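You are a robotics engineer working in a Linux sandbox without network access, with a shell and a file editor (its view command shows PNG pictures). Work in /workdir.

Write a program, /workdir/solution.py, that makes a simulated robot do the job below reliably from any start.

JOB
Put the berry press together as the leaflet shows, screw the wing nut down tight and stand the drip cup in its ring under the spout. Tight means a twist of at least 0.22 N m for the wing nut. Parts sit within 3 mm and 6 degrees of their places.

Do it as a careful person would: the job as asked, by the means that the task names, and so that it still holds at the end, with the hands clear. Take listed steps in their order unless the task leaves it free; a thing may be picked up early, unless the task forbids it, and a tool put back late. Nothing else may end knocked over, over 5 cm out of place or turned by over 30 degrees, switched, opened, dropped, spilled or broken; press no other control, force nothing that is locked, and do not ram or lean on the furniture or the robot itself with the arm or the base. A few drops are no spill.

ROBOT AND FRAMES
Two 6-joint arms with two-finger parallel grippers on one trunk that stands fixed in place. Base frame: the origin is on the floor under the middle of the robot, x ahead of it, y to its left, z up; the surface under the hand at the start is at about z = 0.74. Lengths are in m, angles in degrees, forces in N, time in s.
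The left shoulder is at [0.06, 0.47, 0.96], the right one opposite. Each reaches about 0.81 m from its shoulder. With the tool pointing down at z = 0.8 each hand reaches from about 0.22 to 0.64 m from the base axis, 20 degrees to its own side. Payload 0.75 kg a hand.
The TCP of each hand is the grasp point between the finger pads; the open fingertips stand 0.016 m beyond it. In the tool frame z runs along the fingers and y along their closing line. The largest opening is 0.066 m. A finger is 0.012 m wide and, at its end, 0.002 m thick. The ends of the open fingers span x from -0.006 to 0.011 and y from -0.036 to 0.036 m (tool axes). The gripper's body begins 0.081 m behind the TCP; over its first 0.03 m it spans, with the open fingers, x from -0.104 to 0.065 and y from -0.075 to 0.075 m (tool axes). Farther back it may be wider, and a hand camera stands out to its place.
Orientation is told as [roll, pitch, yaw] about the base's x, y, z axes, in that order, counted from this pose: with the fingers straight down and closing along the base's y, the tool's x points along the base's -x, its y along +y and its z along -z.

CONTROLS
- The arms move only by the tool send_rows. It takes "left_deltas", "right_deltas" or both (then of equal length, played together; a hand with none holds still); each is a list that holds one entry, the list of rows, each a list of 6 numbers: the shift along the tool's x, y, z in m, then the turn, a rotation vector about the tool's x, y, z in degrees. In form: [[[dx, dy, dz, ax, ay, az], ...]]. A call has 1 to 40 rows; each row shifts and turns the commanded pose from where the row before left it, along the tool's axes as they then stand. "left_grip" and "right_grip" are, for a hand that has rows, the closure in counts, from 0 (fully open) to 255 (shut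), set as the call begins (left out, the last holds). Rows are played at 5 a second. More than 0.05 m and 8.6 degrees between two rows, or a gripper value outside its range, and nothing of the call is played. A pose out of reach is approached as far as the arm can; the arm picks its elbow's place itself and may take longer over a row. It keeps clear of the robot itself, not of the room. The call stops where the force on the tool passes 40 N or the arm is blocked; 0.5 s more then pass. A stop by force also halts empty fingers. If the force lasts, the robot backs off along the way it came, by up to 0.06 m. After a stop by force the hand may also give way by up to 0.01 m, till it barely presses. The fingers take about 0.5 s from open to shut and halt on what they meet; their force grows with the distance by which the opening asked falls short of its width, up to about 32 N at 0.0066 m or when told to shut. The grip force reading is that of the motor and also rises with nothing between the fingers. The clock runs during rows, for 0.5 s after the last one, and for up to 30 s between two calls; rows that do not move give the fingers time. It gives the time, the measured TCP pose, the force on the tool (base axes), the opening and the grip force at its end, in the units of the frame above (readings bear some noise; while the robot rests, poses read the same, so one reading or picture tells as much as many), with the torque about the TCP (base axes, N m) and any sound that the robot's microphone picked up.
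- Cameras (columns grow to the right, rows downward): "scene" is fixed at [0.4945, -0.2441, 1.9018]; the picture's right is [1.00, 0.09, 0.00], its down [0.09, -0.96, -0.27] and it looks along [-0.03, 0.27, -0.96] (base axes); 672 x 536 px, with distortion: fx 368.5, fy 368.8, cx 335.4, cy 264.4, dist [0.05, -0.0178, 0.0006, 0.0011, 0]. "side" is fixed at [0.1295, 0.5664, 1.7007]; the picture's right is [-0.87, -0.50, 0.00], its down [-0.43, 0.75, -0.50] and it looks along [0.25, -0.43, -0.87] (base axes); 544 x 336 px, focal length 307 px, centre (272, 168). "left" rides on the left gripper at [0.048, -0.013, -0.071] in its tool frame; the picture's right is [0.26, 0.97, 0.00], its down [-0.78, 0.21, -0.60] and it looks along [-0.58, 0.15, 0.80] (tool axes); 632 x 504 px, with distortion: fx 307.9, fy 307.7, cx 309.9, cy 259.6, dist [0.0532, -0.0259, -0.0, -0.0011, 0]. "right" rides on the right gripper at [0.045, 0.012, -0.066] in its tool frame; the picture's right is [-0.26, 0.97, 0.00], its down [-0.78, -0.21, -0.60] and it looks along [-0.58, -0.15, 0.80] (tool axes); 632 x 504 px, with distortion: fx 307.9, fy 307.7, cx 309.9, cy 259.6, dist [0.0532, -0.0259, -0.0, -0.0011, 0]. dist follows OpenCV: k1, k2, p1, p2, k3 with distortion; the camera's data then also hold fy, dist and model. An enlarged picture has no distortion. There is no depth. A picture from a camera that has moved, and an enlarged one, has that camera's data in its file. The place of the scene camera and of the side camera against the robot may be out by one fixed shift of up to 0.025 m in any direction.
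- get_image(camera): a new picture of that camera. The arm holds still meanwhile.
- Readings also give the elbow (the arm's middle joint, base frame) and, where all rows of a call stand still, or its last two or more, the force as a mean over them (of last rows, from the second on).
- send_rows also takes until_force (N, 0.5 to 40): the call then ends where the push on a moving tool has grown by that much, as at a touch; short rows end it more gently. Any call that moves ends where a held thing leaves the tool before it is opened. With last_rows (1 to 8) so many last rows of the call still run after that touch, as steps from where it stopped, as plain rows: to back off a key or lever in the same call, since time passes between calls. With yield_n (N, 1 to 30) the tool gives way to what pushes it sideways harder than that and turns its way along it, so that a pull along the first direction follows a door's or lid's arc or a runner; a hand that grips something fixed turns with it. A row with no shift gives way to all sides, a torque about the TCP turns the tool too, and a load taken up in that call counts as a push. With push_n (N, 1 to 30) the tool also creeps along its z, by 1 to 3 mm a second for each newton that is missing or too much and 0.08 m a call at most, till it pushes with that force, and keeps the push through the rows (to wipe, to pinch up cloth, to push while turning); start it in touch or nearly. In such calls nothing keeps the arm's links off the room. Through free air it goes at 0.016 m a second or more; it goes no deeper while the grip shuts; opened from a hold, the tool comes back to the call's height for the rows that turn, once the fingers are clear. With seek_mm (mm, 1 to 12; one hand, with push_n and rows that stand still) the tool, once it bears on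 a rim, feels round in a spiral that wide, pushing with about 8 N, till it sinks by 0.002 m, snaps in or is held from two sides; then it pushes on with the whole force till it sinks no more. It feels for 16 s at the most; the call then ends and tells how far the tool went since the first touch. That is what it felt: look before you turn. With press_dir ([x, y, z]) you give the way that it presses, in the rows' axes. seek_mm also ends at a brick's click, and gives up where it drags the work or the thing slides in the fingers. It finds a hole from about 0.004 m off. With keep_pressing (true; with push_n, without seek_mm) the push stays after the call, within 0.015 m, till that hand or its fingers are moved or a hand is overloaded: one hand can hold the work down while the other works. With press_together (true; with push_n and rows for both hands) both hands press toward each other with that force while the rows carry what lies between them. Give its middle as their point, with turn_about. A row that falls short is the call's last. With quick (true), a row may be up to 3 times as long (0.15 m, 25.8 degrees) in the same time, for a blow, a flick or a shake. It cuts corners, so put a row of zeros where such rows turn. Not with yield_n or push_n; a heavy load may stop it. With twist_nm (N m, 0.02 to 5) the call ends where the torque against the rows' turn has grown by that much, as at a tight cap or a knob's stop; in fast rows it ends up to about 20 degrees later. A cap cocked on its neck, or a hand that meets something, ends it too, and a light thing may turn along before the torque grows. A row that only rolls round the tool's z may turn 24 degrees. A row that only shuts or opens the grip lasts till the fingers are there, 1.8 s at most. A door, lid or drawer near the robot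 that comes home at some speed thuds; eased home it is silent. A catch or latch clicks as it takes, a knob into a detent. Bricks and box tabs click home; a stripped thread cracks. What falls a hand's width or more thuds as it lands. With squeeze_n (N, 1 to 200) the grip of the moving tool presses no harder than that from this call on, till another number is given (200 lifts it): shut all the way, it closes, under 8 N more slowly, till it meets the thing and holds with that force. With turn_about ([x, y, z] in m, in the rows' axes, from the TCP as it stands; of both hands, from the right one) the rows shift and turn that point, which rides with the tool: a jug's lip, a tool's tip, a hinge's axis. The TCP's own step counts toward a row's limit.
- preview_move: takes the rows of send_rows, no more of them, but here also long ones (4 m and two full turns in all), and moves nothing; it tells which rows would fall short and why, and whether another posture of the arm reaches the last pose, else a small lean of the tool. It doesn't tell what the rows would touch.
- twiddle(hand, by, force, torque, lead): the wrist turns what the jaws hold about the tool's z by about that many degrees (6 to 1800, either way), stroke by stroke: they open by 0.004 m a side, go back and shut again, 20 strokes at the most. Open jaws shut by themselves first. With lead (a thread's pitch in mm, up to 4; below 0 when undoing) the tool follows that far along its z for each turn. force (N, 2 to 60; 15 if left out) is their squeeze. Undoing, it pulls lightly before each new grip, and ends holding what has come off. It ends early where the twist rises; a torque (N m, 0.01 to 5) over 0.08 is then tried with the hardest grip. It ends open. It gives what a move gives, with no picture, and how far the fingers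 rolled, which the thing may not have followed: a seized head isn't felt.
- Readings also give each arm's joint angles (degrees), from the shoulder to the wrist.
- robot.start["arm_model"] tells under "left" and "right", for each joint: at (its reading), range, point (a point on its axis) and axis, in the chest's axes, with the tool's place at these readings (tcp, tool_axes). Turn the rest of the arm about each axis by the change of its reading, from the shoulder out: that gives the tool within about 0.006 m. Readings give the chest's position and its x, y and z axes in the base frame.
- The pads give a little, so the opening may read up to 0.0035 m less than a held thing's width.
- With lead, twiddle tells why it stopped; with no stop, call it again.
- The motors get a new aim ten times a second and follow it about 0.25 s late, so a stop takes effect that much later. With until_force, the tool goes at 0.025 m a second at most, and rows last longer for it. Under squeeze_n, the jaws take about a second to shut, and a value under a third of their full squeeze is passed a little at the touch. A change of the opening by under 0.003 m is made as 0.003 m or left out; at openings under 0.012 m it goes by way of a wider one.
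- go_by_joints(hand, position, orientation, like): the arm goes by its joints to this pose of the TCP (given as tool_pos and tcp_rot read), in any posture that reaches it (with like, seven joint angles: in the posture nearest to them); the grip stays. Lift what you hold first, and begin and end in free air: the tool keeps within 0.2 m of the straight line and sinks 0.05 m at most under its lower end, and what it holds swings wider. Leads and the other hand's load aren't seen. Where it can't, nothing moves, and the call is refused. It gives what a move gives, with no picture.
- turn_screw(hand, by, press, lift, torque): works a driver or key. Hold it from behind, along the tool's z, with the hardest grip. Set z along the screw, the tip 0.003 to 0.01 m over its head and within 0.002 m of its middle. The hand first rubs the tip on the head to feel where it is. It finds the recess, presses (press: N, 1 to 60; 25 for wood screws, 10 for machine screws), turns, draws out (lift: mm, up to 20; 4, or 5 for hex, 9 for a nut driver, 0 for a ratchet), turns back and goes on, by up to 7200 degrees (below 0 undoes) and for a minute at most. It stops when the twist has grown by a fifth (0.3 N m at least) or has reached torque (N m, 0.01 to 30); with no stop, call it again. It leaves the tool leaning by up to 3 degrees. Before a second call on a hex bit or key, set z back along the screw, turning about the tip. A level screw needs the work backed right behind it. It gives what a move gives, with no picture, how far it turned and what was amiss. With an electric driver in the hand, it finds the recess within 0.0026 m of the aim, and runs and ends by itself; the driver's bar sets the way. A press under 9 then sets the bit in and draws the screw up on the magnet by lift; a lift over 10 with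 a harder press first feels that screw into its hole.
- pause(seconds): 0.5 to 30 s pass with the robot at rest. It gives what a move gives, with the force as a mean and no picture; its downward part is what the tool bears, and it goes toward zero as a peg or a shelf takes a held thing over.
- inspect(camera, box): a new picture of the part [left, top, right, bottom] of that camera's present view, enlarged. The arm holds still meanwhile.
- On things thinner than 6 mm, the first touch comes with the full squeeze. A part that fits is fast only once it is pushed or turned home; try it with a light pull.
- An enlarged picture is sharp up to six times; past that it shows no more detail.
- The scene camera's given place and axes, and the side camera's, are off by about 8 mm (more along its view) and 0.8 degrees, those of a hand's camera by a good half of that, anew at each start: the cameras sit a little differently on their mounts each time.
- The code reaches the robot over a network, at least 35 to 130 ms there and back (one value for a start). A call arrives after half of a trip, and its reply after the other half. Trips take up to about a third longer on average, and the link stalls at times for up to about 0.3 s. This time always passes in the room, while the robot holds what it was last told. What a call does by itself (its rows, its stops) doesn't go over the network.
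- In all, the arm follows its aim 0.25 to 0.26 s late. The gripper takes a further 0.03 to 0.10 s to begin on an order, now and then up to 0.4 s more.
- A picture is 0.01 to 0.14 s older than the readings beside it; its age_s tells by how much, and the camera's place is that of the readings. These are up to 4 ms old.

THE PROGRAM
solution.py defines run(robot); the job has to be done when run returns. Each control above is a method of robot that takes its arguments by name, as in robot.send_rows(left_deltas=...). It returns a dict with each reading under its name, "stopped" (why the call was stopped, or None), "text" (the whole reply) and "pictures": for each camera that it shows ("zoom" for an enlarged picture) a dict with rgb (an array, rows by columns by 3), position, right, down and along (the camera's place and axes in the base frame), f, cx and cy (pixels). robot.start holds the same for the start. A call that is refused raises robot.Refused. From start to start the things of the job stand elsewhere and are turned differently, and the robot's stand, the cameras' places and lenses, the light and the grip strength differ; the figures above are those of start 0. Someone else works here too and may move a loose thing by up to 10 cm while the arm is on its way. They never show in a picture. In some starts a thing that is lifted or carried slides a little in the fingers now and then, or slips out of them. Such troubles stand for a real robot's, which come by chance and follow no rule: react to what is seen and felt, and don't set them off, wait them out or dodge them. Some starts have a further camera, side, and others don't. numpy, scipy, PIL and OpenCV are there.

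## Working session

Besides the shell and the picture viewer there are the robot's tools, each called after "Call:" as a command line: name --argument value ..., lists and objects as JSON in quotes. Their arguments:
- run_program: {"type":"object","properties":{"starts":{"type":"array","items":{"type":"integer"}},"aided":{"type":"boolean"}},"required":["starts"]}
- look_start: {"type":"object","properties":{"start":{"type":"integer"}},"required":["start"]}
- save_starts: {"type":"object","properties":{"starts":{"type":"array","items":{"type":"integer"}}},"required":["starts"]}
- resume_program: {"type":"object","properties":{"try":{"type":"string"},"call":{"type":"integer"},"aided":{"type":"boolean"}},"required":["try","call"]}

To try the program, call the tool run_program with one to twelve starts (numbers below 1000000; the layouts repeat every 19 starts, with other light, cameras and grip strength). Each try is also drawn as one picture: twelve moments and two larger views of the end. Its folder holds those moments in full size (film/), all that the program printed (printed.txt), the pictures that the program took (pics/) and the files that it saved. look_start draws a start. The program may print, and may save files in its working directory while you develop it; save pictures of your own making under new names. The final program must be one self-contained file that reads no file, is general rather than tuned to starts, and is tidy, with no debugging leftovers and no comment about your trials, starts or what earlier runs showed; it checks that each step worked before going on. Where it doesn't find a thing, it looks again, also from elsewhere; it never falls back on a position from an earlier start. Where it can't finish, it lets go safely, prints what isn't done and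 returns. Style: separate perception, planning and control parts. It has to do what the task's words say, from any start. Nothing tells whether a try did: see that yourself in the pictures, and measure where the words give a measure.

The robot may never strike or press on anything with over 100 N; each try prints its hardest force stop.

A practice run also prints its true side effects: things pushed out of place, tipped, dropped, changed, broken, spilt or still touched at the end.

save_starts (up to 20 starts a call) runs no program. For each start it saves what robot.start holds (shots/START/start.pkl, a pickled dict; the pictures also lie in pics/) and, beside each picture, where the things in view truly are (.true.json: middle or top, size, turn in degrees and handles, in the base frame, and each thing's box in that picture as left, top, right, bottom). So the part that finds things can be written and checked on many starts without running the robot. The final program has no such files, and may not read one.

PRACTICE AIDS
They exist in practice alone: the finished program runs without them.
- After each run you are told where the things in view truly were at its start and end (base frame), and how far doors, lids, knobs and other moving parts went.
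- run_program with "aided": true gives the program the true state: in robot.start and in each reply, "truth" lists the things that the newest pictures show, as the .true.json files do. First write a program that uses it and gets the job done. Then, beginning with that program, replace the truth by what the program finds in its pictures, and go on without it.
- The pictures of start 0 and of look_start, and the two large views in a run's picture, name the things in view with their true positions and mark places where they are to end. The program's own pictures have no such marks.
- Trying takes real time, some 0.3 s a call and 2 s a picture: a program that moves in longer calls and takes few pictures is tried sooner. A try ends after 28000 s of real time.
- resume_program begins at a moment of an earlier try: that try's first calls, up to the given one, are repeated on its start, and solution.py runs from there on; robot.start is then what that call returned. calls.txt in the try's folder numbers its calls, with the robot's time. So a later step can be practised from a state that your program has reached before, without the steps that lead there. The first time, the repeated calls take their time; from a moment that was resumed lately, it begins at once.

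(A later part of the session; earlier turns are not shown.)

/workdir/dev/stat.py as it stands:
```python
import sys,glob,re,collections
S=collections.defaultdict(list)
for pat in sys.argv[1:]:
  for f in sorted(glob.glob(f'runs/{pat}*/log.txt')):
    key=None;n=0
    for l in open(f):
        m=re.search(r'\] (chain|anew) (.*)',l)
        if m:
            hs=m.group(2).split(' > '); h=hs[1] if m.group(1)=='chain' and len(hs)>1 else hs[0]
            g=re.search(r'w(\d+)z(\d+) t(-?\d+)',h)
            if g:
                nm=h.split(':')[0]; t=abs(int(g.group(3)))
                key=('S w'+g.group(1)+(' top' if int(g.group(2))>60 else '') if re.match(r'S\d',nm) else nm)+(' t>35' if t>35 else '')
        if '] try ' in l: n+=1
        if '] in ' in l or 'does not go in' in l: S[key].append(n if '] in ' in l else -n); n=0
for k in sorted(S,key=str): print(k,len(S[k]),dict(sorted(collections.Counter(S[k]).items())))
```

```bash
cd /workdir; cat src/00_head.py src/20_models.py src/30_vision.py src/35_calibration.py
```

```text
"""Assembles the berry press with two arms.

The program has four parts: geometry and part models, perception (model fitting in the
pictures), planning (grasps, reach, clearance, regrasps) and control (arm motion and the
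steps of the leaflet). Lengths are in metres, angles in radians unless a name says degrees.
"""
import contextlib
import copy
import functools
import itertools
import math

import cv2
import numpy as np
from numpy.lib.stride_tricks import sliding_window_view
from scipy.linalg import block_diag
from scipy.optimize import linprog
from scipy.spatial import ConvexHull
from scipy.spatial.transform import Rotation

cv2.setNumThreads(1)

MM = 0.001
DEG = math.pi / 180
X, Y, Z = np.eye(3)
TABLE_Z = 0.74
HANDS = ("left", "right")


class Trouble(Exception):
    """A step did not work out; the caller looks again and retries or gives up."""


class Missing(Trouble):
    """No part of a kind is to be found or within reach."""
# ======================================================================================
# Models of the press, its parts and the gripper (sizes in mm, as the cameras see them)
# ======================================================================================

# The press frame lies on the table under the spindle, with x toward the spout.
POCKET_RADIUS, POCKET_TOP, DISH_FLOOR = 55 * MM, 88.3 * MM, 74 * MM
SPINDLE_TOP, RING_X, RING_FLOOR = 206.4 * MM, 132.8 * MM, 19.5 * MM
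THREAD_START, STACK_TOP, PITCH = 198 * MM, 186 * MM, 2 * MM  # the way of the nut
SHOULDER = 60 * MM  # the height on a stave at which the hoop rests


def press_shape():
    red = [tube(85.5, 89.6, 79.3, 93)] + [box((88, 111.3), ys, (72.1, 85.8)) for ys in ((11.2, 13.8), (-13.8, -11.2))]
    for k in range(8):
        red += [box(xs, ys, (73, 88.3), k * math.pi / 4)
                for xs, ys in (((44.65, 47.75), (-19.3, 19.3)), ((62.25, 65.35), (-19.3, 19.3)),
                               ((47.75, 62.25), (16.2, 19.3)), ((47.75, 62.25), (-19.3, -16.2)))]
    steel = [tube(0, 7.9, 119, 204), tube(0, 6.5, 202, 206.4), tube(28.1, 31.6, 17.8, 22.8, 132.8)]
    hidden = [tube(0, 85.5, 70, 74), tube(0, 8, 74, 120), box((80, 111), (-11, 11), (71, 73))]

    def keep(p):
        at_spout = (p[:, 0] > 80) & (p[:, 0] < 91) & (np.abs(p[:, 1]) < 16)
        return ~at_spout & (np.abs(p[:, 2] - 119) > 1) & (np.abs(p[:, 2] - 204) > 0.1)

    return Shape({"red": red, "steel": steel, "wood": [box((-104.1, 178.8), (-104, 104), (0, 17.8))], None: hidden},
                 4 * MM, keep)


PRESS = press_shape()
PRESS_BULK = Shape({None: [box((-104, 179), (-104, 104), (0, 18)), tube(0, 66, 18, 70), tube(0, 89, 68, 74),
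                           tube(85, 90, 70, 93), tube(44.5, 68, 70, 88), box((85, 112), (-14, 14), (70, 86)),
                           tube(0, 8, 70, 206), tube(28, 31.6, 18, 23, 132.8)]})
RACK = Shape({"tray": [box((-127.5, 127.5), (-160.7, 160.7), (0, 8))]
              + [box((-75.3, 75.3), (y - 4, y + 4), (8, 18)) for y in (43.7, 113.5)]
              + [box((x - 20.6, x + 20.6), (y - 11.8, y + 11.8), (8, 20))
                 for x in (-93.4, -31.1, 31.1, 93.4) for y in (-55.7, -125.9)]}, 6 * MM)
TRAY = Shape({"tray": [box((-124.7, 124.7), (-160.9, 160.9), (0, 8))], None: [tube(0, 13, 8, 16, 87, 5)]}, 6 * MM)
LEAFLET = Shape({"paper": [Block(np.array([(x, y + back, z) for x in (-210, 210) for y, z in ((0, 1), (150, 261))
                                           for back in (0, 4)]) * MM)],
                 None: [box((-210, 210), (4, 190), (0, 3))]}, 8 * MM, lambda p: p[:, 2] < 130)


def stave_shape():
    def block(*levels):
        return Block(np.array([(x * a, y * b, z) for a, b, z in levels for x in (-1, 1) for y in (-1, 1)]) * MM)
    return Shape({"wood": [block((6, 15, 0), (7, 16, 1.1), (7, 16, 60)),
                           block((3.05, 16, 59), (3.05, 16, 75), (1.05, 14, 78))]}, 2 * MM)


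def barred(colour, ring, xs, half_width, zs):
    """A ring with two opposite bars along x."""
    bars = [box(np.multiply(xs, side), (-half_width, half_width), zs) for side in (-1, 1)]
    return Shape({colour: [ring] + bars}, 2.5 * MM)


def circle(radius, z, count=12):
    angles = np.linspace(0, 2 * math.pi, count, endpoint=False)
    return np.c_[radius * np.cos(angles), radius * np.sin(angles), np.full(count, z)]


class Kind:
    """A sort of part. Its frame lies in the middle of its foot, with z up as it is built in.

    pinches lists where the finger pads may take it: (point in mm, closing direction in
    degrees or None for any, width in mm, extra cost). bore is the radius in mm of the hole at its
    top, by which it can be dragged. fold is its symmetry about z, 0 if round. leans are the ways
    in which it may lie.
    """

    def __init__(self, name, count, fold, shape, pinches, bore=0.0, leans=()):
        self.name, self.count, self.fold, self.shape, self.pinches = name, count, fold, shape, pinches
        self.turns = np.array([upright((0, 0, 0), yaw * DEG) for yaw in range(0, 360, 180 if fold else 15)])
        self.postures = [[turn(Z * yaw * DEG) for yaw in (range(0, 180, 12) if fold else [0])]]
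        self.postures += [[turn(Z * yaw * DEG) @ turn(lean * DEG) for yaw in range(0, 360, 12)] for lean in leans]
        self.height = shape.corners[:, 2].max()
        self.hooks = circle((bore - 5) * MM, self.height, 12 if bore else 0)
        self.radius = np.hypot(*shape.corners[:, :2].T).max()
        self.colour = shape.colours[0]
        self.points = np.vstack([shape.corners] + [solid.edges(9 * MM)[:, :3] for solid in shape.solids])


SIEVE = Kind("sieve disc", 1, 0, Shape({"steel": [tube(0, 42, 2.9, 3), tube(8.4, 13, 2.95, 22)]}, 2.5 * MM),
             [((0, 0, 15), None, 26, 0)], 8.4)
STAVE = Kind("stave", 8, 2, stave_shape(),
             [((0, 0, 52), 0, 14, 0), ((0, 0, 36), 0, 14, 0.3), ((0, 0, 72), 0, 6, 0.6), ((0, 0, 12), 0, 14, 1.5),
              ((0, 0, 50), 90, 32, 1.0), ((0, 0, 32), 90, 32, 1.3), ((0, 0, 12), 90, 32, 1.8), ((0, 0, 68), 90, 32, 2.0)],
             leans=(90 * Y, 70 * Y, 50 * Y, 90 * X, 68 * X))
HOOP = Kind("hoop", 1, 2, barred("steel", tube(60.8, 64.5, 0, 13.6), (63, 87.7), 5.8, (1, 12.8)),
            [((x, 0, 8), 90, 12, 0) for x in (77, -77)]
            + [(turn(Z * yaw * DEG) @ (62.6, 0, 8), yaw, 3.7, 2.0) for yaw in (45, 90, 135, 225, 270, 315)])
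LUGS = Shape({"steel": HOOP.shape.solids[1:]}, 2.5 * MM, lambda p: np.abs(p[:, 0]) > 66)
PLATE = Kind("press plate", 1, 0, Shape({"wood": [tube(0, 44, 0, 14), tube(8.5, 17, 13, 60)]}, 2.5 * MM),
             [((0, 0, 50), None, 34, 0)], 8.5)
SPACER = Kind("spacer block", 2, 0, Shape({"brown": [tube(9, 25, 0, 11)]}, 2 * MM), [((0, 0, 8.5), None, 50, 0)], 9)
WASHER = Kind("thrust washer", 1, 0, Shape({"brass": [tube(8.8, 18, 0, 8)]}, 2 * MM), [((0, 0, 7), None, 36, 0)], 8.8)
NUT = Kind("wing nut", 1, 2, barred("black", tube(8.4, 16, 0, 24), (14, 45), 5.1, (7.7, 22.5)),
           [((0, 0, 15), 90 + askew, 32, (askew / 50) ** 2) for askew in (0, 15, -15, 30, -30, 42, -42)]
           + [((x, 0, 15), 90, 10.2, 1.0) for x in (33, -33)], 8.4)
CUP = Kind("drip cup", 1, 0, Shape({"pale": [tube(23.8, 27, 1.8, 33.5), tube(0, 25, 0, 3)]}, 2.5 * MM),
           [((0, 0, 24), None, 54, 0), ((25.4, 0, 29), 0, 3.2, 5.0)])
KINDS = (SIEVE, STAVE, HOOP, PLATE, SPACER, WASHER, NUT, CUP)

# The gripper, in the tool frame. PAD is the middle of the patch that holds a part.
PAD, FINGERTIP = np.array([3.5, 0, 9]) * MM, np.array([3.6, 0, 16]) * MM
FULL_OPENING, FOREARM_RADIUS = 66 * MM, 38 * MM
BULGES = np.array([(53, 0, -82), (-104, 0, -116), (0, 66, -88), (0, -66, -88)]) * MM


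def finger_blocks(opening, side):
    """The wedge at the end of a finger and the thick part behind it."""
    def block(*levels):
        return Block(np.array([(x, side * (opening / MM / 2 + y), z) for xs, ys, z in levels
                               for x in xs for y in ys]) * MM)
    knee = ((-19.9, 18.9), (5.1, 24.5), -36)
    return block(((-1.2, 8.5), (0, 1.7), 16), knee), block(knee, ((-27, 29), (6, 26.5), -44), ((-27, 29), (7, 26.5), -74))


@functools.lru_cache(maxsize=64)
def fingers(opening_mm):
    """Both fingers at an opening, for finding them in a picture and for what they hide."""
    wedges, stems = zip(*(finger_blocks(opening_mm * MM, side) for side in (-1, 1)))
    return Shape({"black": list(wedges), None: list(stems)}, 1.5 * MM, lambda p: p[:, 2] > -22)


@functools.lru_cache(maxsize=256)
def hand_balls(opening_mm):
    """Balls that stand for the whole hand in clearance checks: middles and radii."""
    def lattice(xs, ys, zs, radius):
        return [(*point, radius) for point in itertools.product(xs, ys, zs)]

    balls = []
    for z in (16, 12, 7, 1, -6, -14, -23, -33, -44, -56, -68):
        x0, x1, y0, y1 = (np.interp(-z, (-16, 36, 46, 74), values) for values in
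                          ((-1.2, -19.9, -27, -27), (8.5, 18.9, 28, 28), (0, 5.1, 6, 7), (1.7, 24.5, 26, 26)))
        radius = (16 - z) * 0.05
        ys = np.linspace(y0 + radius / 2, y1 - radius / 2, 2 if z > -10 else 3) + opening_mm / 2
        balls += lattice(np.linspace(x0 + radius / 2, x1 - radius / 2, 3 if z > -10 else 5), [*ys, *-ys], [z], radius)
    balls += lattice((-11, 11), np.linspace(-66, 66, 10), (-88,), 18)
    balls += lattice((-22, 22), (-12, 12), (-100, -122), 20)
    balls += lattice((34, 53), (-12, 12), (-82,), 17)
    balls += lattice((-58, -78, -98), (-12, 12), (-122,), 26)
    balls += lattice((0,), (0,), (-150, -175, -200), 42)
    balls = np.array(balls) * MM
    return balls[:, :3], balls[:, 3]
# ======================================================================================
# Perception: pictures and model fitting
# ======================================================================================

# Colour classes after white balance: ranges of log(R/G), log(G/B) and of the brightness
# relative to the table top. The first two are corrected for the paling of bright colours.
# A second set of ranges is for a face that mirrors the light.
COLOURS = {
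    "red": [((0.50, 3.0), (-0.6, 0.7), (0.02, 1.4))],
    "wood": [((0.215, 0.50), (0.325, 0.85), (0.18, 2.2))],
    "tray": [((0.12, 0.26), (0.16, 0.35), (0.25, 1.2))],
    "brown": [((0.235, 0.65), (0.04, 0.37), (0.08, 1.0)), ((0.135, 0.35), (0.04, 0.175), (0.55, 1.5))],
    "brass": [((-0.20, 0.70), (0.80, 4.0), (0.12, 2.0)), ((-0.05, 0.22), (0.50, 4.0), (0.7, 2.5))],
    "pale": [((-0.10, 0.11), (-0.10, 0.20), (0.40, 3.0))],
    "paper": [((-0.10, 0.11), (-0.06, 0.20), (1.15, 3.0))],
    "steel": [((-0.12, 0.30), (-0.12, 0.30), (0.20, 3.0))],
    "black": [((-0.11, 0.13), (-0.11, 0.15), (0.0, 0.52))],
}
ORIENTATIONS = 8


def white_point(rgb):
    """Colour of the grey table top in a picture."""
    pixels = rgb[::3, ::3].reshape(-1, 3).astype(float) + 1
    tint, level = np.diff(np.log(pixels), axis=1), pixels.mean(1)
    middle, lit = np.zeros(2), level > 0.42 * np.percentile(level, 97)
    for width in (0.2, 0.12, 0.07, 0.05):
        grey = lit & (np.abs(tint - middle).max(1) < width)
        if grey.sum() < 50:
            return np.full(3, np.percentile(level, 75))
        middle = np.median(tint[grey], axis=0)
    colour = np.exp(np.r_[0, np.cumsum(middle)])
    return colour / colour.mean() * np.percentile(level[grey], 40)


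def exposed_white(rgb, tint):
    """The table's colour in a picture of a camera whose tint is known but whose exposure varies."""
    pixels = rgb[::3, ::3].reshape(-1, 3) / (tint / tint.mean()) + 1
    level = pixels.mean(1)
    grey = (np.abs(np.diff(np.log(pixels), axis=1)).max(1) < 0.06) & (level > 0.9 * level.mean())
    white = np.percentile(level[grey], 40) if grey.mean() > 0.03 else 1.55 * level.mean()
    return tint / tint.mean() * white


def colour_match(rgb, name, least=0.0):
    """How well white-balanced colours fit a class, from least to 1."""
    log, level = np.log(rgb + 0.03), (rgb[..., 0] + rgb[..., 1] + rgb[..., 2]) / 3
    gain = 0.7 + 0.55 * level
    values, best = (gain * (log[..., 0] - log[..., 1]), gain * (log[..., 1] - log[..., 2]), level), least
    for ranges in COLOURS[name]:
        match = 1.0
        for value, (low, high), soft in zip(values, ranges, (0.05, 0.07, 0.08)):
            match = match * np.clip(np.minimum(value - low, high - value) / soft + 0.5, 0, 1)
        best = np.maximum(best, match)
    return best


class View:
    """One picture with its camera. T takes the camera's axes to the base frame."""

    def __init__(self, picture, white, T=None, blur=0.7):
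        self.raw = picture["rgb"]
        self.height, self.width = self.raw.shape[:2]
        self.rgb = cv2.GaussianBlur(self.raw.astype(np.float32) / np.float32(white), (0, 0), blur)
        self.focal = np.array([picture["f"], picture.get("fy", picture["f"])], float)
        self.centre = np.array([picture["cx"], picture["cy"]], float) - 0.5
        self.dist = np.array(picture.get("dist", np.zeros(5)), float)
        self.T = camera_frame(picture) if T is None else T
        self.usable = np.ones((self.height, self.width), bool)
        self.leniency, self._maps = 0.0, {}

    def lenient(self):
        """The same view, in which any colour passes for half of a match, so that shapes count for more."""
        other = copy.copy(self)
        other.leniency, other._maps = 0.55, {}
        return other

    @property
    def eye(self):
        return self.T[:3, 3]

    def depth(self, points):
        return (points - self.eye) @ self.T[:3, 2]

    def project(self, points):
        local = (np.asarray(points) - self.eye) @ self.T[:3, :3]
        depth = np.maximum(local[..., 2], 1e-4)
        x, y = local[..., 0] / depth, local[..., 1] / depth
        k1, k2, p1, p2, k3 = self.dist
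        r2 = np.minimum(x * x + y * y, 2.2)
        gain = 1 + r2 * (k1 + r2 * (k2 + r2 * k3))
        bent = np.stack([x * gain + 2 * p1 * x * y + p2 * (r2 + 2 * x * x),
                         y * gain + 2 * p2 * x * y + p1 * (r2 + 2 * y * y)], -1)
        return bent * self.focal + self.centre

    def rays(self, pixels):
        flat = (np.reshape(pixels, (-1, 1, 2)) - self.centre) / self.focal
        flat = cv2.undistortPoints(flat, np.eye(3), self.dist)[:, 0]
        return unit(np.c_[flat, np.ones(len(flat))] @ self.T[:3, :3].T)

    def at_height(self, pixels, z):
        rays = self.rays(pixels)
        return self.eye + rays * ((z - self.eye[2]) / np.minimum(rays[:, 2], -1e-3))[:, None]

    def scale(self, point):
        """Pixels per metre at a point."""
        return self.focal[0] / max(self.depth(point), 0.01)

    def shows(self, pixels, margin=2):
        u, v = np.rint(np.clip(np.moveaxis(pixels, -1, 0), -1e5, 1e5)).astype(int)
        inside = (u >= margin) & (v >= margin) & (u < self.width - margin) & (v < self.height - margin)
        return inside & self.usable[np.clip(v, 0, self.height - 1), np.clip(u, 0, self.width - 1)]

    def sample(self, image, pixels):
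        return cv2.remap(image, np.float32(pixels), None, cv2.INTER_LINEAR, borderMode=cv2.BORDER_REPLICATE)
< truncated lines 295-325 >
...elf._maps:
            level = self.rgb.mean(2) + 0.08
            mix = np.float32([[1 / 3, 1 / 3, 1 / 3], [1, -1, 0], [0, 1, -1]])
            channels = self.rgb @ mix.T
            gx, gy = (cv2.Sobel(channels, cv2.CV_32F, i, 1 - i) / (4 * level[..., None]) for i in (1, 0))
            xx, xy, yy = (gx * gx).sum(2), (gx * gy).sum(2), (gy * gy).sum(2)
            size = np.sqrt(np.hypot(xx - yy, 2 * xy))
            strength = np.clip((size - 0.03) / (size + 0.05), 0, 1) * self.usable
            direction = np.arctan2(2 * xy, xx - yy)
            self._maps["edges"] = np.stack([
                cv2.GaussianBlur(strength * np.maximum(np.cos(direction - k * 2 * math.pi / ORIENTATIONS), 0) ** 2,
                                 (0, 0), 1.0) for k in range(ORIENTATIONS)]).astype(np.float32)
        return self._maps["edges"]


def camera_frame(picture):
    axes = np.array([picture["right"], picture["down"], picture["along"]], float).T
    return frame(picture["position"], Rotation.from_matrix(axes).as_matrix())


class Contour:
    """The edge points of a shape that a view can see, with their normals in the picture.

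    A normal points off the shape at an outline and toward the darker face at a crease.
    A face that is seen at a glancing angle shines and loses its colour.
    """

    def __init__(self, view, shape, T, others=(), most=400):
        eye = apply(inverse(T), view.eye)
        rows = shape.edges(eye)
        to_eye = unit(eye - rows[:, :3])
        facing = np.c_[(rows[:, 6:9] * to_eye).sum(1), (rows[:, 9:12] * to_eye).sum(1)]
        light = np.c_[rows[:, 6:9] @ T[2, :3], rows[:, 9:12] @ T[2, :3]]
        crease = facing.min(1) > 0
        faint = (np.abs(light[:, 0] - light[:, 1]) < 0.45) | (facing.min(1) < 0.06)
        keep = (facing.max(1) > 0) & ~(crease & faint)
        lengths = keep * np.linalg.norm(np.cross(rows[:, 3:6], to_eye), axis=1)
        keep &= np.diff(np.floor(np.cumsum(np.minimum(1.25 * lengths, 1))), prepend=0) > 0
        self.possible = max(keep.sum(), 1)
        world = apply(T, rows[:, :3])
        keep &= (view.depth(world) > 0.01) & view.shows(view.project(world), 4)
        index = np.flatnonzero(keep)
        lifted = apply(T, rows[index, :3] + 0.35 * MM * (rows[index, 6:9] + rows[index, 9:12] + to_eye[index]))
        for solid, place in ((shape, T), *others):
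            back = inverse(place)
            clear = ~solid.blocks_view(apply(back, lifted), apply(back, view.eye))
            index, lifted = index[clear], lifted[clear]
        self.seen = len(index)
        if len(index) > most:
            index = index[np.linspace(0, len(index) - 1, most).astype(int)]
        rows, facing, light, self.crease = rows[index], facing[index], light[index], crease[index]
        first = np.where(self.crease, light[:, 0] > light[:, 1], facing[:, 0] > facing[:, 1])
        own = np.where(first[:, None], rows[:, 6:9], rows[:, 9:12])
        other = np.where(first[:, None], rows[:, 9:12], rows[:, 6:9])
        self.on_top = np.where(first, light[:, 0], light[:, 1]) > 0.8
        self.glancing = facing.max(1) < 0.2
        self.colours = [(name, rows[:, 12] == k) for k, name in enumerate(shape.colours)]
        self.local, self.points = rows[:, :3], apply(T, rows[:, :3])
        self.pixels = view.project(self.points)
        tangent = unit(view.project(apply(T, self.local + 1e-4 * rows[:, 3:6])) - self.pixels)
        self.normals = np.c_[-tangent[:, 1], tangent[:, 0]]
        off_face = other + own * np.where(self.crease, -(own * other).sum(1), 1)[:, None]
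        outward = view.project(apply(T, self.local + 1e-4 * off_face)) - self.pixels
        self.normals *= np.where((outward * self.normals).sum(1) < 0, -1, 1)[:, None]

    def __len__(self):
        return len(self.points)

    def jacobian(self, view, origin):
        """Motion of each point along its normal, in pixels, per step of the shape."""
        rate = np.stack([((view.project(self.points + 1e-5 * axis) - self.pixels) * self.normals).sum(1)
                         for axis in np.eye(3)], 1) / 1e-5
        return np.c_[rate, np.cross(self.points - origin, rate)]

    def candidates(self, view, reach):
        """Offsets and weights of the picture's edges along each normal."""
        steps = np.arange(-reach - 4, reach + 5)
        line = self.pixels[:, None] + steps[:, None] * self.normals[:, None]
        across = 1.3 * np.c_[-self.normals[:, 1], self.normals[:, 0]][:, None]
        rgb = sum(view.sample(view.rgb, line + side * across) for side in (-1, 0, 1)) / 3
        change, mean = rgb[:, 2:] - rgb[:, :-2], (rgb[:, 2:] + rgb[:, :-2]) / 2 + 0.06
        level = mean.mean(2)
        darker = -change.mean(2) / level
        tint = np.linalg.norm(change + darker[..., None] * mean, axis=2) / level
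        size = np.hypot(darker, 2.5 * tint) * level
        before, here, after = size[:, 1:-3], size[:, 2:-2], size[:, 3:-1]
        contrast = here / level[:, 2:-2]
        match = np.zeros(rgb.shape[:2])
        for name, chosen in self.colours:
            match[chosen] = colour_match(rgb[chosen], name, view.leniency)
        inner, outer = np.maximum(match[:, :-6], match[:, 1:-5]), np.maximum(match[:, 5:-1], match[:, 6:])
        inner[self.glancing] = np.maximum(inner[self.glancing], 0.8)
        wrong_way = np.where(darker[:, 2:-2] < 0, outer, 0) * np.where(self.crease | self.on_top, 0.85, 0.2)[:, None]
        weight = np.clip((contrast - 0.02) / (contrast + 0.05), 0, 1) * (0.15 + 0.85 * inner) * (1 - wrong_way)
        weight *= np.where(self.crease[:, None], 0.3 + 0.7 * outer, 1 - 0.3 * outer)
        weight *= (here > before) & (here >= after) & view.shows(line[:, 3:-3])
        offset = steps[3:-3] + 0.5 * (after - before) / np.maximum(2 * here - before - after, 1e-6)
        best = np.argsort(-weight, axis=1)[:, :3 + reach // 4]
        return np.take_along_axis(offset, best, 1), np.take_along_axis(weight, best, 1)


class Fit:
    """Result of fitting a shape to a picture."""

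    def __init__(self, T, cov, quality=0.0, seen=0.0, support=0.0):
        self.T, self.cov, self.quality, self.seen, self.support = T, cov, quality, seen, support
        self.merit = quality * min(1.0, 0.4 + 0.8 * seen)

    def sigma(self):
        return np.sqrt(np.diag(self.cov))


def emphasis(J, information):
    """Weights of the contour points that let a short edge, which alone pins down some motion, count like a long one."""
    leverage = ((J @ np.linalg.inv(J.T @ J * (50 / len(J)) + information)) * J).sum(1)
    return 0.4 / len(J) + 0.6 * leverage / leverage.sum()


def best_step(J, offsets, weights, cov, mean, reach):
    """Random search for the step that puts the most contour points on edges."""
    random = np.random.default_rng(0)
    grid = np.arange(-reach - 1, reach + 2)
    information, middle, width = np.linalg.inv(cov), mean, cov
    best, shares = np.zeros(6), emphasis(J, information)
    for blur in (0.3 * reach, 0.2 * reach, 0.13 * reach, 0.08 * reach):
        table = (weights[..., None] * np.exp(-0.5 * ((grid - offsets[..., None]) / max(blur, 1.0)) ** 2)).max(1)
        table[:, [0, -1]] = 0
        steps = np.vstack([best, middle + random.standard_normal((500, 6)) @ np.linalg.cholesky(width).T])
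        cells = np.clip(np.rint(steps @ J.T) + reach + 1, 0, len(grid) - 1).astype(int)
        away = steps - mean
        score = table[np.arange(len(J)), cells] @ shares - 0.003 * ((away @ information) * away).sum(1)
        elite = steps[np.argsort(-score)[:30]]
        best, middle, width = elite[0], elite[:10].mean(0), np.cov(elite.T) + 0.01 * cov
    return best


def refine(view, shape, T, cov, others=(), start=None, reach=None):
    """Fits a shape's edges to the picture, given a prior pose T and its covariance."""
    prior, information = T, np.linalg.inv(cov)
    T = T if start is None else start
    fit = Fit(T, cov)
    for stage, widths in enumerate(((2.5, 1.8), (1.8, 1.3, 1.0), (1.0, 0.8, 0.8))):
        contour = Contour(view, shape, T, others, 200 if stage == 0 else 400)
        if len(contour) < 12:
            return Fit(prior, cov)
        J, mean = contour.jacobian(view, T[:3, 3]), step_between(T, prior)
        doubt = np.percentile(np.sqrt(((J @ cov) * J).sum(1)), 80)
        span = int(np.clip(2.5 * doubt if reach is None else reach, 4, 30)) if stage == 0 else 4
        offsets, weights = contour.candidates(view, span)
        step = np.zeros(6)
        if span > 4:
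            narrowed = cov * min(1.0, (span / (2.5 * doubt)) ** 2)
            step = best_step(J, offsets, weights, narrowed, mean if start is None else step, span)
        trust = min(1.0, 50 / len(contour)) / 0.5 ** 2
        for width in widths:
            support = weights * np.exp(-0.5 * ((offsets - (J @ step)[:, None]) / width) ** 2)
            target = np.take_along_axis(offsets, support.argmax(1)[:, None], 1)[:, 0]
            weighted = J.T * (support.max(1) * trust)
            total = weighted @ J + information
            step = np.linalg.solve(total, weighted @ target + information @ mean)
        T = moved(T, step)
        errors, strengths = np.abs(offsets - (J @ step)[:, None]), np.minimum(weights / 0.4, 1)
        fit = Fit(T, np.linalg.inv(total), (strengths * (errors < 1.2)).max(1).mean(), contour.seen / contour.possible,
                  (strengths / (1 + (errors / 1.5) ** 3)).max(1) @ emphasis(J, information))
    return fit


def thorough_fit(view, shape, T, cov, others=(), start=None, reach=None, hops=12):
    """Refines a pose, then hops along the directions that the picture pins down least, in case a better fit lies there.

    A poor fit gets a second opinion that goes less by colour, as light may gleam on a part.
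    """
    random, information = np.random.default_rng(0), np.linalg.inv(cov)

    def rated(fit, trust=1.0):
        away = step_between(T, fit.T)
        fit.quality *= trust
        fit.merit = trust * fit.support * min(1.0, 0.4 + 0.8 * fit.seen) - 0.003 * min(away @ information @ away, 30)
        return fit

    best = rated(refine(view, shape, T, cov, others, start, reach))
    for hop in range(hops):
        loose = np.linalg.inv(0.5 * information + np.linalg.inv(best.cov) / (100, 400, 1600)[hop % 3])
        step = np.linalg.cholesky(loose) @ random.standard_normal(6) * (hop < hops - 1)
        fit = rated(refine(view, shape, T, cov, others, moved(best.T, step), 7))
        best = fit if fit.merit > best.merit else best
    if best.quality < 0.55:
        fit = rated(refine(view.lenient(), shape, T, cov, others, best.T, 7), 0.8)
        best = fit if fit.merit > best.merit else best
    return best


def slide_search(view, shape, poses, radius, others=(), worth=None, resolution=550):
    """Slides the contour of each pose over the picture; returns (score, pose) pairs, best first.

    The poses lie close together and slide level. worth weighs the picture's pixels.
    """
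    middle = np.mean([apply(T, shape.middle) for T in poses], axis=0)
    reach, half = int(radius * resolution) + 1, int((radius + 1.3 * shape.radius) * resolution) + 8
    window, source = view.window(middle, half, resolution)
    weight = 1.0 if worth is None else view.sample(worth, source)
    size = (2 * reach + 1,) * 2
    edges, colours = (sliding_window_view(maps, size, axis=(1, 2)) for maps in (
        window.edge_maps(), np.stack([window.colour_map(name) * weight for name in shape.colours])))
    remoteness = 0.03 * (np.square(np.indices(size) - reach)).sum(0) / reach ** 2
    results = []
    for T in poses:
        contour = Contour(window, shape, T, others, 64)
        if len(contour) < 12:
            continue

        def at(offset):
            corner = np.rint(contour.pixels + offset * contour.normals).astype(int) - reach
            return np.clip(corner, 0, window.width - size[0]).T[::-1]

        bins = np.rint(np.arctan2(*contour.normals.T[::-1]) * ORIENTATIONS / math.pi).astype(int) % ORIENTATIONS
        kinds = np.argmax([chosen for _, chosen in contour.colours], axis=0)
        inside, outside = colours[(kinds, *at(-1.3))], colours[(kinds, *at(2.2))]
        outside[~contour.crease] = 1 - outside[~contour.crease]
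        edge = edges[(bins, *at(0))]
        score = (0.2 * edge + inside * (0.8 * edge + 0.25 * outside)).mean(0)
        score *= min(1.0, 0.5 + 0.7 * contour.seen / contour.possible)
        row, column = np.unravel_index(np.argmax(score - remoteness), size)
        point = apply(T, shape.middle)
        place = window.at_height(window.project(point) + [column - reach, row - reach], point[2])[0]
        results.append((score[row, column], shifted(T, place - point)))
    return sorted(results, key=lambda pair: -pair[0])
class Calibration:
    """Kalman filter for the errors of the joints' readings and of the scene camera's place.

    Its state also holds the pose of the press, which serves as the common landmark.
    """

    PARTS = {"left": slice(0, 6), "right": slice(6, 12), "scene": slice(12, 18), "press": slice(18, 24)}
    UNMODELLED = (1.5 * MM, 0.45 * DEG)

    def __init__(self, scene, press):
        self.offsets = {hand: np.zeros(6) for hand in HANDS}
        self.scene, self.press = scene, press
        joints = np.diag((np.array([1.2, 1.2, 1.2, 2.5, 2.0, 1.5]) * DEG) ** 2)
        self.cov = block_diag(joints, joints, spread(15 * MM, 1 * DEG),
                              spread((40 * MM, 40 * MM, 1 * MM), (0.05 * DEG, 0.05 * DEG, 6 * DEG)))

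    def sensitivity(self, arm, T, own):
        """How a body at T seems to move, seen from an arm or the scene camera, per error of the state."""
        H = np.zeros((6, 24))
        if arm is None:
            name, origin, J = "scene", self.scene[:3, 3], np.eye(6)
        else:
            name, origin, J = arm.name, arm.pose[:3, 3], arm.kin.jacobian(arm.q)
        H[:, self.PARTS[name]] = -lever(T[:3, 3] - origin) @ J
        if own is None:
            H[:, self.PARTS["press"]] = np.eye(6)
        return H

    def doubt(self, arm, T, own=None):
        """Covariance of the apparent pose of the press, or of another body whose own covariance is given."""
        H = self.sensitivity(arm, T, own)
        cov = H @ self.cov @ H.T + (0 if own is None else own)
        if arm is None:
            return cov + spread(0.3 * MM, 0.2 * DEG)
        return cov + spread_about(T, arm.pose[:3, 3], spread(*self.UNMODELLED))

    def learn(self, arm, fit, T, own=None):
        """Takes in a fit that had T and its doubt() as the prior."""
        prior = self.doubt(arm, T, own)
        gain = self.cov @ self.sensitivity(arm, T, own).T @ np.linalg.inv(prior)
        change = gain @ step_between(T, fit.T)
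        self.cov = self.cov - gain @ (prior - fit.cov) @ gain.T
        for hand in HANDS:
            self.offsets[hand] = self.offsets[hand] + change[self.PARTS[hand]]
        self.scene = moved(self.scene, change[self.PARTS["scene"]])
        self.press = moved(self.press, change[self.PARTS["press"]])
```

```bash
cd /workdir; grep -n "" runs/034_start31/log.txt | sed -n 1,140p | cut -c1-200
```

```text
1:[68 c21] survey [('stave', 0.67)] 16
2:[77 c24]   creep [1.0, -0.6, 0.1]mm [0.1, 0.0, 0.0]deg
3:[82 c27]   creep [-1.4, -1.7, 0.3]mm [0.0, -0.1, 0.1]deg
4:[88 c31]   creep [-1.2, -1.1, -0.8]mm [-0.0, -0.2, 0.0]deg
5:[88 c31] mount left 1.0 [-8.1, 1.9, 2.0]mm [-0.1, -0.5, 0.4]deg
6:[88 c31] press 0.86 0.87 [17.7, 3.5, -2.7]mm [1.2, -0.7, 3.5]deg [0.23, 0.21, 0.35]
7:[88 c31] offsets left [-0.2, -1.5, 1.3, -1.4, -0.0, 2.7] [-47.0, 8.0, 89.0, 0.0, 78.0, 1.0]
8:[88 c31] press 0.83 0.8 [-4.5, -10.8, 2.2]mm [-1.2, 1.1, -0.6]deg [0.19, 0.42, 0.28]
9:[88 c31] offsets left [0.2, -1.5, 1.6, -1.5, -0.8, 3.8] [-19.0, -3.0, 131.0, -73.0, 29.0, -132.0]
10:[88 c31] press 0.88 0.88 [-1.3, -1.1, -3.2]mm [-0.4, 0.3, -0.4]deg [0.25, 0.15, 0.28]
11:[88 c31] offsets left [0.3, -1.3, 1.2, -1.3, -0.5, 3.9] [-68.0, -2.0, 122.0, 59.0, 44.0, 123.0]
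12:[97 c37]   creep [0.3, 0.6, -0.5]mm [-0.1, -0.1, -0.0]deg
13:[100 c40]   creep [0.3, 1.1, -0.4]mm [0.0, -0.0, 0.1]deg
14:[103 c43]   creep [-0.1, 1.8, 0.8]mm [0.1, -0.1, 0.0]deg
15:[103 c43] mount right 0.99 [1.7, 3.3, -9.3]mm [-0.0, 0.0, -0.2]deg
16:[103 c43] press 0.84 0.85 [1.1, 17.8, 15.1]mm [4.0, 1.2, -1.5]deg [0.21, 0.2, 0.23]
17:[103 c43] offsets right [1.0, 0.5, -0.3, -3.5, 1.9, 0.6] [52.0, 28.0, 70.0, 13.0, 63.0, -3.0]
18:[104 c43] press 0.84 0.82 [-3.2, 5.1, -2.9]mm [0.6, -0.0, 0.5]deg [0.27, 0.14, 0.21]
19:[104 c43] offsets right [0.8, 0.4, -0.5, -3.4, 2.5, 0.3] [77.0, 37.0, 70.0, -52.0, 47.0, 169.0]
20:[104 c43] press 0.91 0.81 [4.9, 1.3, 4.3]mm [0.7, -0.7, -0.4]deg [0.17, 0.2, 0.17]
21:[104 c43] offsets right [0.9, 0.2, -0.0, -3.8, 2.4, 0.9] [41.0, 25.0, 101.0, 94.0, 36.0, 71.0]
22:[105 c43] ##### sieve disc
23:[106 c43] ===== at[31,-19]:r 0.7 w26z15 t45 o48 > sieve:r 1.2 w26z15 t45 o41
24:[110 c46]   creep [1.0, 0.0, 0.1]mm [-0.1, -0.0, 0.0]deg
25:[110 c46] see sieve disc 0.95 0.88 [0.7, -1.3, 1.9]mm [0.0, -0.4, -0.0]deg
26:[111 c46] chain at[32,-19]:r 0.7 w26z15 t45 o48 > sieve:r 1.2 w26z15 t45 o41
27:[113 c49]   creep [0.8, -0.3, 0.1]mm [-0.1, -0.0, -0.0]deg
28:[113 c49] see sieve disc 0.95 0.78 [-0.4, -0.1, -0.5]mm [0.0, -0.1, -0.0]deg
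29:[115 c52] at part [-1.1, 0.0, 0.1]
30:[117 c54] closed [24.5, 26.0]
31:[126 c59]   creep [0.1, 1.9, 0.0]mm [-0.0, -0.1, 0.0]deg
32:[127 c59] held 0 0.87 0.86 [-0.5, -0.1, -0.3]mm [0.1, -0.0, 0.1]deg [0.04, 0.04, 0.08]
33:[127 c59] press 0.85 0.08 [3.1, 2.3, 0.8]mm [0.3, -0.4, -0.0]deg [0.26, 0.55, 0.58]
34:[127 c59] slip [0.0, 0.5, -1.0]mm [0.1, 0.2, -0.3]deg
35:[130 c62]   creep [0.2, 1.5, 0.3]mm [0.0, -0.2, 0.0]deg
36:[130 c62] held 0 0.87 0.87 [0.0, -0.0, -0.0]mm [-0.0, -0.1, -0.0]deg [0.04, 0.04, 0.08]
37:[130 c62] press 0.86 0.09 [2.8, 1.9, 0.2]mm [0.2, -0.4, 0.0]deg [0.3, 0.48, 0.54]
38:[133 c65] try 0 [0.3, 1.7, 134.9]mm [0.3, 0.0, 0.3]deg
39:[134 c66]    lower [130.4, 4.0] 5.4
40:[135 c67]    lower [127.4, 5.3] 5.3
41:[137 c68]    lower [124.4, 8.3] 7.7
42:[139 c71] try 1 [1.2, 1.0, 133.8]mm [-0.1, 0.6, -0.6]deg
43:[140 c72]    lower [130.4, 2.3] 0.3
44:[141 c73]    lower [127.4, 5.3] 2.7
45:[142 c74]    lower [124.4, 8.1] 4.2
46:[145 c77] try 2 [0.9, -0.0, 132.1]mm [-0.1, -0.2, -0.2]deg
47:[145 c78]    lower [130.4, 2.1] -2.0
48:[146 c79]    lower [127.4, 4.7] 0.7
49:[147 c80]    lower [124.4, 7.8] 0.6
50:[149 c82]   creep [0.2, 1.8, 0.3]mm [-0.0, -0.1, 0.0]deg
51:[150 c82] held 0 0.84 0.84 [-0.0, 0.0, 0.0]mm [0.0, -0.1, 0.0]deg [0.04, 0.04, 0.08]
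52:[150 c82] press 0.9 0.09 [2.8, 1.8, -0.0]mm [0.3, -0.4, 0.0]deg [0.57, 0.51, 1.52]
53:[152 c85] try 3 [0.5, 1.5, 133.8]mm [-0.1, 0.0, 0.2]deg
54:[153 c86]    lower [130.4, 2.4] 2.8
55:[154 c87]    lower [127.4, 5.2] 3.0
56:[155 c88]    lower [124.4, 8.4] 7.3
57:[158 c91] try 4 [-1.6, 0.2, 133.6]mm [-0.1, -0.1, -0.1]deg
58:[158 c92]    lower [130.4, 4.3] 3.3
59:[160 c93]    lower [127.4, 5.3] 3.5
60:[161 c94]    lower [124.4, 8.6] 6.2
61:[163 c97] try 5 [2.0, 0.6, 132.3]mm [0.3, -0.1, 0.2]deg
62:[164 c98]    lower [129.4, 3.1] -1.9
63:[165 c99]    lower [125.4, 6.7] 6.0
64:[167 c101]   creep [0.3, 1.7, 0.2]mm [0.0, -0.2, 0.0]deg
65:[168 c101] held 0 0.85 0.85 [-0.1, 0.0, -0.2]mm [-0.0, -0.8, -0.0]deg [0.04, 0.04, 0.08]
66:[168 c101] press 0.9 0.09 [2.7, 1.8, -0.4]mm [0.2, -0.4, 0.1]deg [0.56, 0.5, 1.45]
67:[170 c104] try 6 [-0.1, 1.8, 136.4]mm [0.2, 0.2, -0.0]deg
68:[171 c105]    lower [129.4, 3.4] 9.6
69:[174 c108] try 7 [0.1, -0.6, 132.1]mm [-0.2, 0.1, -0.2]deg
70:[175 c109]    lower [129.4, 2.9] 5.0
71:[176 c110]    lower [125.4, 6.2] 7.5
72:[179 c113] try 8 [1.7, 2.7, 135.5]mm [0.5, 0.1, -0.3]deg
73:[179 c114]    lower [129.4, 3.0] 3.8
74:[181 c115]    lower [125.4, 7.0] 9.6
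75:[182 c117]   creep [0.4, 1.8, 0.4]mm [0.1, -0.2, 0.0]deg
76:[183 c117] held 0 0.89 0.88 [-0.3, 0.0, -0.6]mm [-0.0, -2.4, -0.0]deg [0.04, 0.04, 0.08]
77:[183 c117] press 0.88 0.09 [2.8, 1.5, -0.6]mm [0.1, -0.4, 0.1]deg [0.57, 0.5, 1.45]
78:[186 c120] try 9 [-2.5, 0.6, 133.8]mm [-0.2, -0.0, 0.2]deg
79:[186 c121]    lower [130.4, 4.8] 3.0
80:[187 c122]    lower [127.4, 5.9] 4.3
81:[189 c123]    lower [124.4, 8.9] 7.0
82:[191 c126] try 10 [1.3, -0.2, 133.3]mm [0.1, 0.4, -0.5]deg
83:[192 c127]    lower [129.4, 2.9] 8.5
84:[195 c130] try 11 [-0.0, 2.7, 133.9]mm [0.0, 0.4, -0.3]deg
85:[196 c131]    lower [129.4, 3.8] 2.2
86:[197 c132]    lower [125.4, 7.9] 5.6
87:[198 c134]   creep [0.6, 1.4, 0.2]mm [0.0, -0.1, 0.0]deg
88:[199 c134] held 0 0.87 0.87 [-0.0, -0.0, -0.1]mm [0.1, -0.4, 0.1]deg [0.04, 0.04, 0.08]
89:[199 c134] press 0.83 0.12 [2.8, 1.4, -0.3]mm [0.3, -0.4, 0.0]deg [0.48, 0.48, 0.98]
90:[201 c137] try 12 [-1.6, 0.5, 135.0]mm [-0.0, 0.1, -0.0]deg
91:[202 c138]    lower [129.4, 3.2] 5.4
92:[203 c139]    lower [125.4, 6.8] 9.8
93:[206 c142] try 13 [2.4, 0.4, 135.5]mm [0.0, 0.2, 0.1]deg
94:[207 c143]    lower [130.4, 2.5] 5.3
95:[207 c144]    lower [127.4, 4.5] 7.3
96:[209 c147] try 14 [-1.6, 1.7, 133.7]mm [-0.1, 0.4, -0.1]deg
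97:[210 c148]    lower [129.4, 3.2] 3.4
98:[212 c149]    lower [125.4, 7.1] 3.9
99:[213 c151]   creep [0.2, 1.4, 0.1]mm [0.0, -0.1, 0.0]deg
100:[214 c151] held 0 0.88 0.88 [-0.2, -0.0, -0.4]mm [0.1, -1.7, 0.1]deg [0.04, 0.04, 0.08]
101:[214 c151] press 0.81 0.11 [2.5, 1.3, -0.2]mm [0.2, -0.4, 0.1]deg [0.5, 0.49, 1.09]
102:[216 c154] try 15 [-1.8, -3.2, 133.3]mm [-0.2, 0.8, -0.3]deg
103:[217 c155]    lower [130.4, 3.5] 4.8
104:[218 c156]    lower [127.4, 4.5] 4.1
105:[218 c157]    lower [124.4, 7.3] 8.5
106:[221 c160] try 16 [2.9, 3.2, 132.9]mm [-0.0, -0.2, 0.6]deg
107:[222 c161]    lower [130.4, 2.6] 0.4
108:[223 c162]    lower [127.4, 5.6] 2.7
109:[224 c163]    lower [124.4, 8.5] 4.7
110:[226 c166] try 17 [-4.7, 1.8, 139.3]mm [0.4, 0.5, 0.1]deg
111:[227 c167]    lower [130.4, 1.8] 13.7
112:[228 c168]    lower [127.4, 4.8] 13.6
113:[230 c170]   creep [0.2, 1.6, 0.2]mm [0.0, -0.1, 0.0]deg
114:[231 c170] held 0 0.89 0.89 [-0.1, 0.0, -0.2]mm [-0.0, -0.7, -0.0]deg [0.04, 0.04, 0.08]
115:[231 c170] press 0.83 0.11 [2.9, 1.8, 0.3]mm [0.3, -0.5, -0.0]deg [0.47, 0.49, 1.04]
116:[232 c171] TROUBLE sieve disc the sieve disc does not go in
117:[234 c174]   creep [0.8, 1.8, 0.2]mm [-0.0, -0.1, 0.0]deg
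118:[235 c174] held 0 0.86 0.86 [-0.1, -0.0, 0.1]mm [0.0, 0.0, 0.0]deg [0.04, 0.05, 0.08]
119:[235 c174] press 0.82 0.09 [3.1, 1.6, -0.5]mm [0.2, -0.5, -0.0]deg [0.5, 0.49, 1.3]
120:[235 c174] slip [0.0, -0.0, 0.1]mm [-0.0, -0.0, 0.0]deg
121:[237 c177]   creep [0.8, 1.7, 0.3]mm [-0.0, -0.1, 0.0]deg
122:[237 c177] held 0 0.87 0.86 [0.0, 0.0, -0.0]mm [-0.0, -0.0, -0.0]deg [0.04, 0.05, 0.08]
123:[237 c177] press 0.88 0.11 [3.2, 1.4, -0.5]mm [0.2, -0.6, -0.0]deg [0.45, 0.47, 1.04]
124:[240 c180] try 0 [0.5, 3.1, 133.2]mm [-0.1, -0.2, 0.1]deg
125:[241 c181]    lower [129.4, 3.9] 8.4
126:[243 c184] try 1 [0.6, 0.5, 131.8]mm [-0.1, -0.1, 0.1]deg
127:[244 c185]    lower [129.4, 2.3] 1.8
128:[245 c186]    lower [125.4, 6.1] 4.4
129:[247 c189] try 2 [0.1, -0.9, 130.9]mm [-0.3, -0.0, 0.4]deg
130:[248 c190]    lower [129.4, 2.8] 5.4
131:[249 c191]    lower [125.4, 6.8] 7.8
132:[251 c193]   creep [0.9, 1.3, 0.5]mm [0.1, -0.1, 0.0]deg
133:[251 c193] held 0 0.87 0.87 [-0.2, 0.0, -0.5]mm [0.0, -1.6, 0.0]deg [0.04, 0.05, 0.08]
134:[251 c193] press 0.87 0.11 [3.2, 1.3, -0.1]mm [0.2, -0.6, -0.1]deg [0.46, 0.47, 1.08]
135:[254 c196] try 3 [-0.3, 3.1, 136.4]mm [0.3, 0.3, 0.2]deg
136:[254 c197]    lower [130.4, 4.3] -0.5
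137:[255 c198]    lower [127.4, 5.3] 3.8
138:[256 c199]    lower [124.4, 8.3] 4.7
139:[259 c202] try 4 [-1.5, 0.4, 133.5]mm [0.1, 0.1, -0.2]deg
140:[260 c203]    lower [130.4, 2.0] 2.5
```

```bash
cd /workdir; python3 dev/stat.py 029 030 032 034 2>&1 | tail -70; ls runs/034_start31 | head -80; grep -n "keep_look" -A14 dev/dbg*.py dev/*.py | head -60
```

```text
S w14 110 {1: 71, 2: 22, 3: 6, 4: 4, 5: 3, 7: 3, 8: 1}
S w14 t>35 8 {1: 5, 2: 2, 10: 1}
S w32 1 {2: 1}
S w32 t>35 12 {1: 5, 2: 2, 3: 1, 4: 2, 6: 1, 8: 1}
S w32 top t>35 2 {-18: 1, 10: 1}
S w6 top 3 {1: 1, 2: 1, 7: 1}
S w6 top t>35 8 {1: 5, 2: 1, 3: 2}
drip  15 {-18: 1, 1: 10, 2: 1, 3: 1, 7: 1, 8: 1}
hoop 16 {1: 16}
lower 11 {1: 10, 2: 1}
lower t>35 5 {1: 4, 7: 1}
press 9 {1: 5, 2: 4}
press t>35 7 {1: 5, 2: 2}
sieve 10 {1: 9, 2: 1}
sieve t>35 12 {-18: 3, 1: 7, 3: 1, 16: 1}
thrus 9 {1: 9}
thrus t>35 8 {1: 5, 2: 2, 3: 1}
upper 11 {1: 9, 2: 2}
upper t>35 4 {1: 3, 2: 1}
wing  9 {1: 5, 2: 3, 3: 1}
wing  t>35 6 {1: 1, 3: 1, 4: 2, 5: 1, 15: 1}
calls.txt
ck0043_ready.pkl
ck0062_sieve_disc.pkl
ck0177_sieve_disc.pkl
ck0293_sieve_disc.pkl
ck0403_sieve_disc.pkl
film
film.png
k0046_part.pkl
k0049_part.pkl
k0059_look.pkl
k0062_look.pkl
k0082_look.pkl
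k0101_look.pkl
k0117_look.pkl
k0134_look.pkl
k0151_look.pkl
k0170_look.pkl
k0174_look.pkl
k0177_look.pkl
k0193_look.pkl
k0212_look.pkl
k0229_look.pkl
k0248_look.pkl
k0266_look.pkl
k0286_look.pkl
k0290_look.pkl
k0293_look.pkl
k0310_look.pkl
k0328_look.pkl
k0344_look.pkl
k0363_look.pkl
k0381_look.pkl
k0400_look.pkl
k0403_look.pkl
k0419_look.pkl
k0436_look.pkl
k0454_look.pkl
k0472_look.pkl
k0491_look.pkl
k0509_look.pkl
log.txt
pics
printed.txt
s001.jpg
s002.jpg
s003.jpg
s004.jpg
s005.jpg
s006.jpg
s007.jpg
s008.jpg
s009.jpg
s010.jpg
s011.jpg
s012.jpg
s013.jpg
s014.jpg
s015.jpg
s016.jpg
s017.jpg
s018.jpg
s019.jpg
s020.jpg
s021.jpg
s022.jpg
s023.jpg
s024.jpg
s025.jpg
s026.jpg
s027.jpg
s028.jpg
s029.jpg
s030.jpg
s031.jpg
s032.jpg
s033.jpg
s034.jpg
s035.jpg
s036.jpg
dev/dbg.py:59:def keep_look(job,arm,v,press):
dev/dbg.py-60-    P=arm.pose@inverse(arm.grasp); T=job.world.press if press is None else press.T
dev/dbg.py-61-    if DBG.get('keep'): keep('look',raw=v.raw,pic={k:x for k,x in DBG['pic'].items() if k!='rgb'},T=v.T,pose=arm.pose,P=P,press=T,kind=arm.held.kind.name,truth=DBG['truth'],opening=arm.opening,tint=job.eyes.tints[arm.name])
dev/dbg.py-62-    snap('look',v,[(PRESS,T),(arm.held.shape,P)],job.eyes.hiding(arm,[job.world.press_item,arm.held]))
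--
dev/core.py:2409:            keep_look(self, arm, view, press)  #D
dev/core.py-2410-            if press is None:
dev/core.py-2411-                return put.pose
dev/core.py-2412-            if held and press.quality > 0.5:
dev/core.py-2413-                return press.T @ inverse(self.world.press) @ put.pose
dev/core.py-2414-            if held and press.seen < 0.05:
dev/core.py-2415-                return put.pose
dev/core.py-2416-        raise Trouble(f"the {arm.held.kind.name} and its place cannot be made out")
dev/core.py-2417-
dev/core.py-2418-    def hover(self, arm, put):
dev/core.py-2419-        """Carries the held part to the start of its approach; returns its seat as seen from there."""
dev/core.py-2420-        first = put.site.approach[0]
dev/core.py-2421-        self.travel(arm, arm.kin.solve(arm.holding_at(shifted(put.pose, first), 8 * MM)))
dev/core.py-2422-        arm.through([arm.holding_at(shifted(put.pose, first))])
dev/core.py-2423-        return self.sight(arm, put)
--
dev/core.py:2778:def keep_look(job,arm,v,press):
dev/core.py-2779-    P=arm.pose@inverse(arm.grasp); T=job.world.press if press is None else press.T
dev/core.py-2780-    if DBG.get('keep'): keep('look',raw=v.raw,pic={k:x for k,x in DBG['pic'].items() if k!='rgb'},T=v.T,pose=arm.pose,P=P,press=T,kind=arm.held.kind.name,truth=DBG['truth'],opening=arm.opening,tint=job.eyes.tints[arm.name])
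dev/core.py-2781-    snap('look',v,[(PRESS,T),(arm.held.shape,P)],job.eyes.hiding(arm,[job.world.press_item,arm.held]))
--
dev/dbg.py:59:def keep_look(job,arm,v,press):
dev/dbg.py-60-    P=arm.pose@inverse(arm.grasp); T=job.world.press if press is None else press.T
dev/dbg.py-61-    if DBG.get('keep'): keep('look',raw=v.raw,pic={k:x for k,x in DBG['pic'].items() if k!='rgb'},T=v.T,pose=arm.pose,P=P,press=T,kind=arm.held.kind.name,truth=DBG['truth'],opening=arm.opening,tint=job.eyes.tints[arm.name])
dev/dbg.py-62-    snap('look',v,[(PRESS,T),(arm.held.shape,P)],job.eyes.hiding(arm,[job.world.press_item,arm.held]))
--
dev/e_nut.py:14:    v=self.eyes.hand_view(arm); self.eyes.see_held(arm,v); keep_look(self,arm,v,None); check_truth(self,arm.held,'nut',arm.held_pose)
dev/e_nut.py-15-    log(true_of(NUT,seat[:3,3]))
dev/e_nut.py-16-    for dz in (0,3,6):
dev/e_nut.py-17-        arm.through([arm.holding_at(T,h+dz*MM)],8*MM,free=False)
dev/e_nut.py-18-        log('pull',dz,off(arm,T),r1(arm.force,1))
dev/e_nut.py-19-    arm.through([arm.holding_at(T,h-1*MM)],8*MM,free=False)
dev/e_nut.py-20-Job.start_thread=start_thread
dev/e_nut.py-21-def run(robot):
dev/e_nut.py-22-    job=Job(Spy(robot)); job.prepare()
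dev/e_nut.py-23-    for goal in itertools.chain(*job.steps):
dev/e_nut.py-24-        if goal.kind in (STAVE,HOOP,CUP): continue
dev/e_nut.py-25-        job.fulfil(goal)
dev/e_nut.py-26-    log(true_of(NUT,goal.seat[:3,3]))
dev/e_nut.py-27-    checkpoint(job,'nut on')
```

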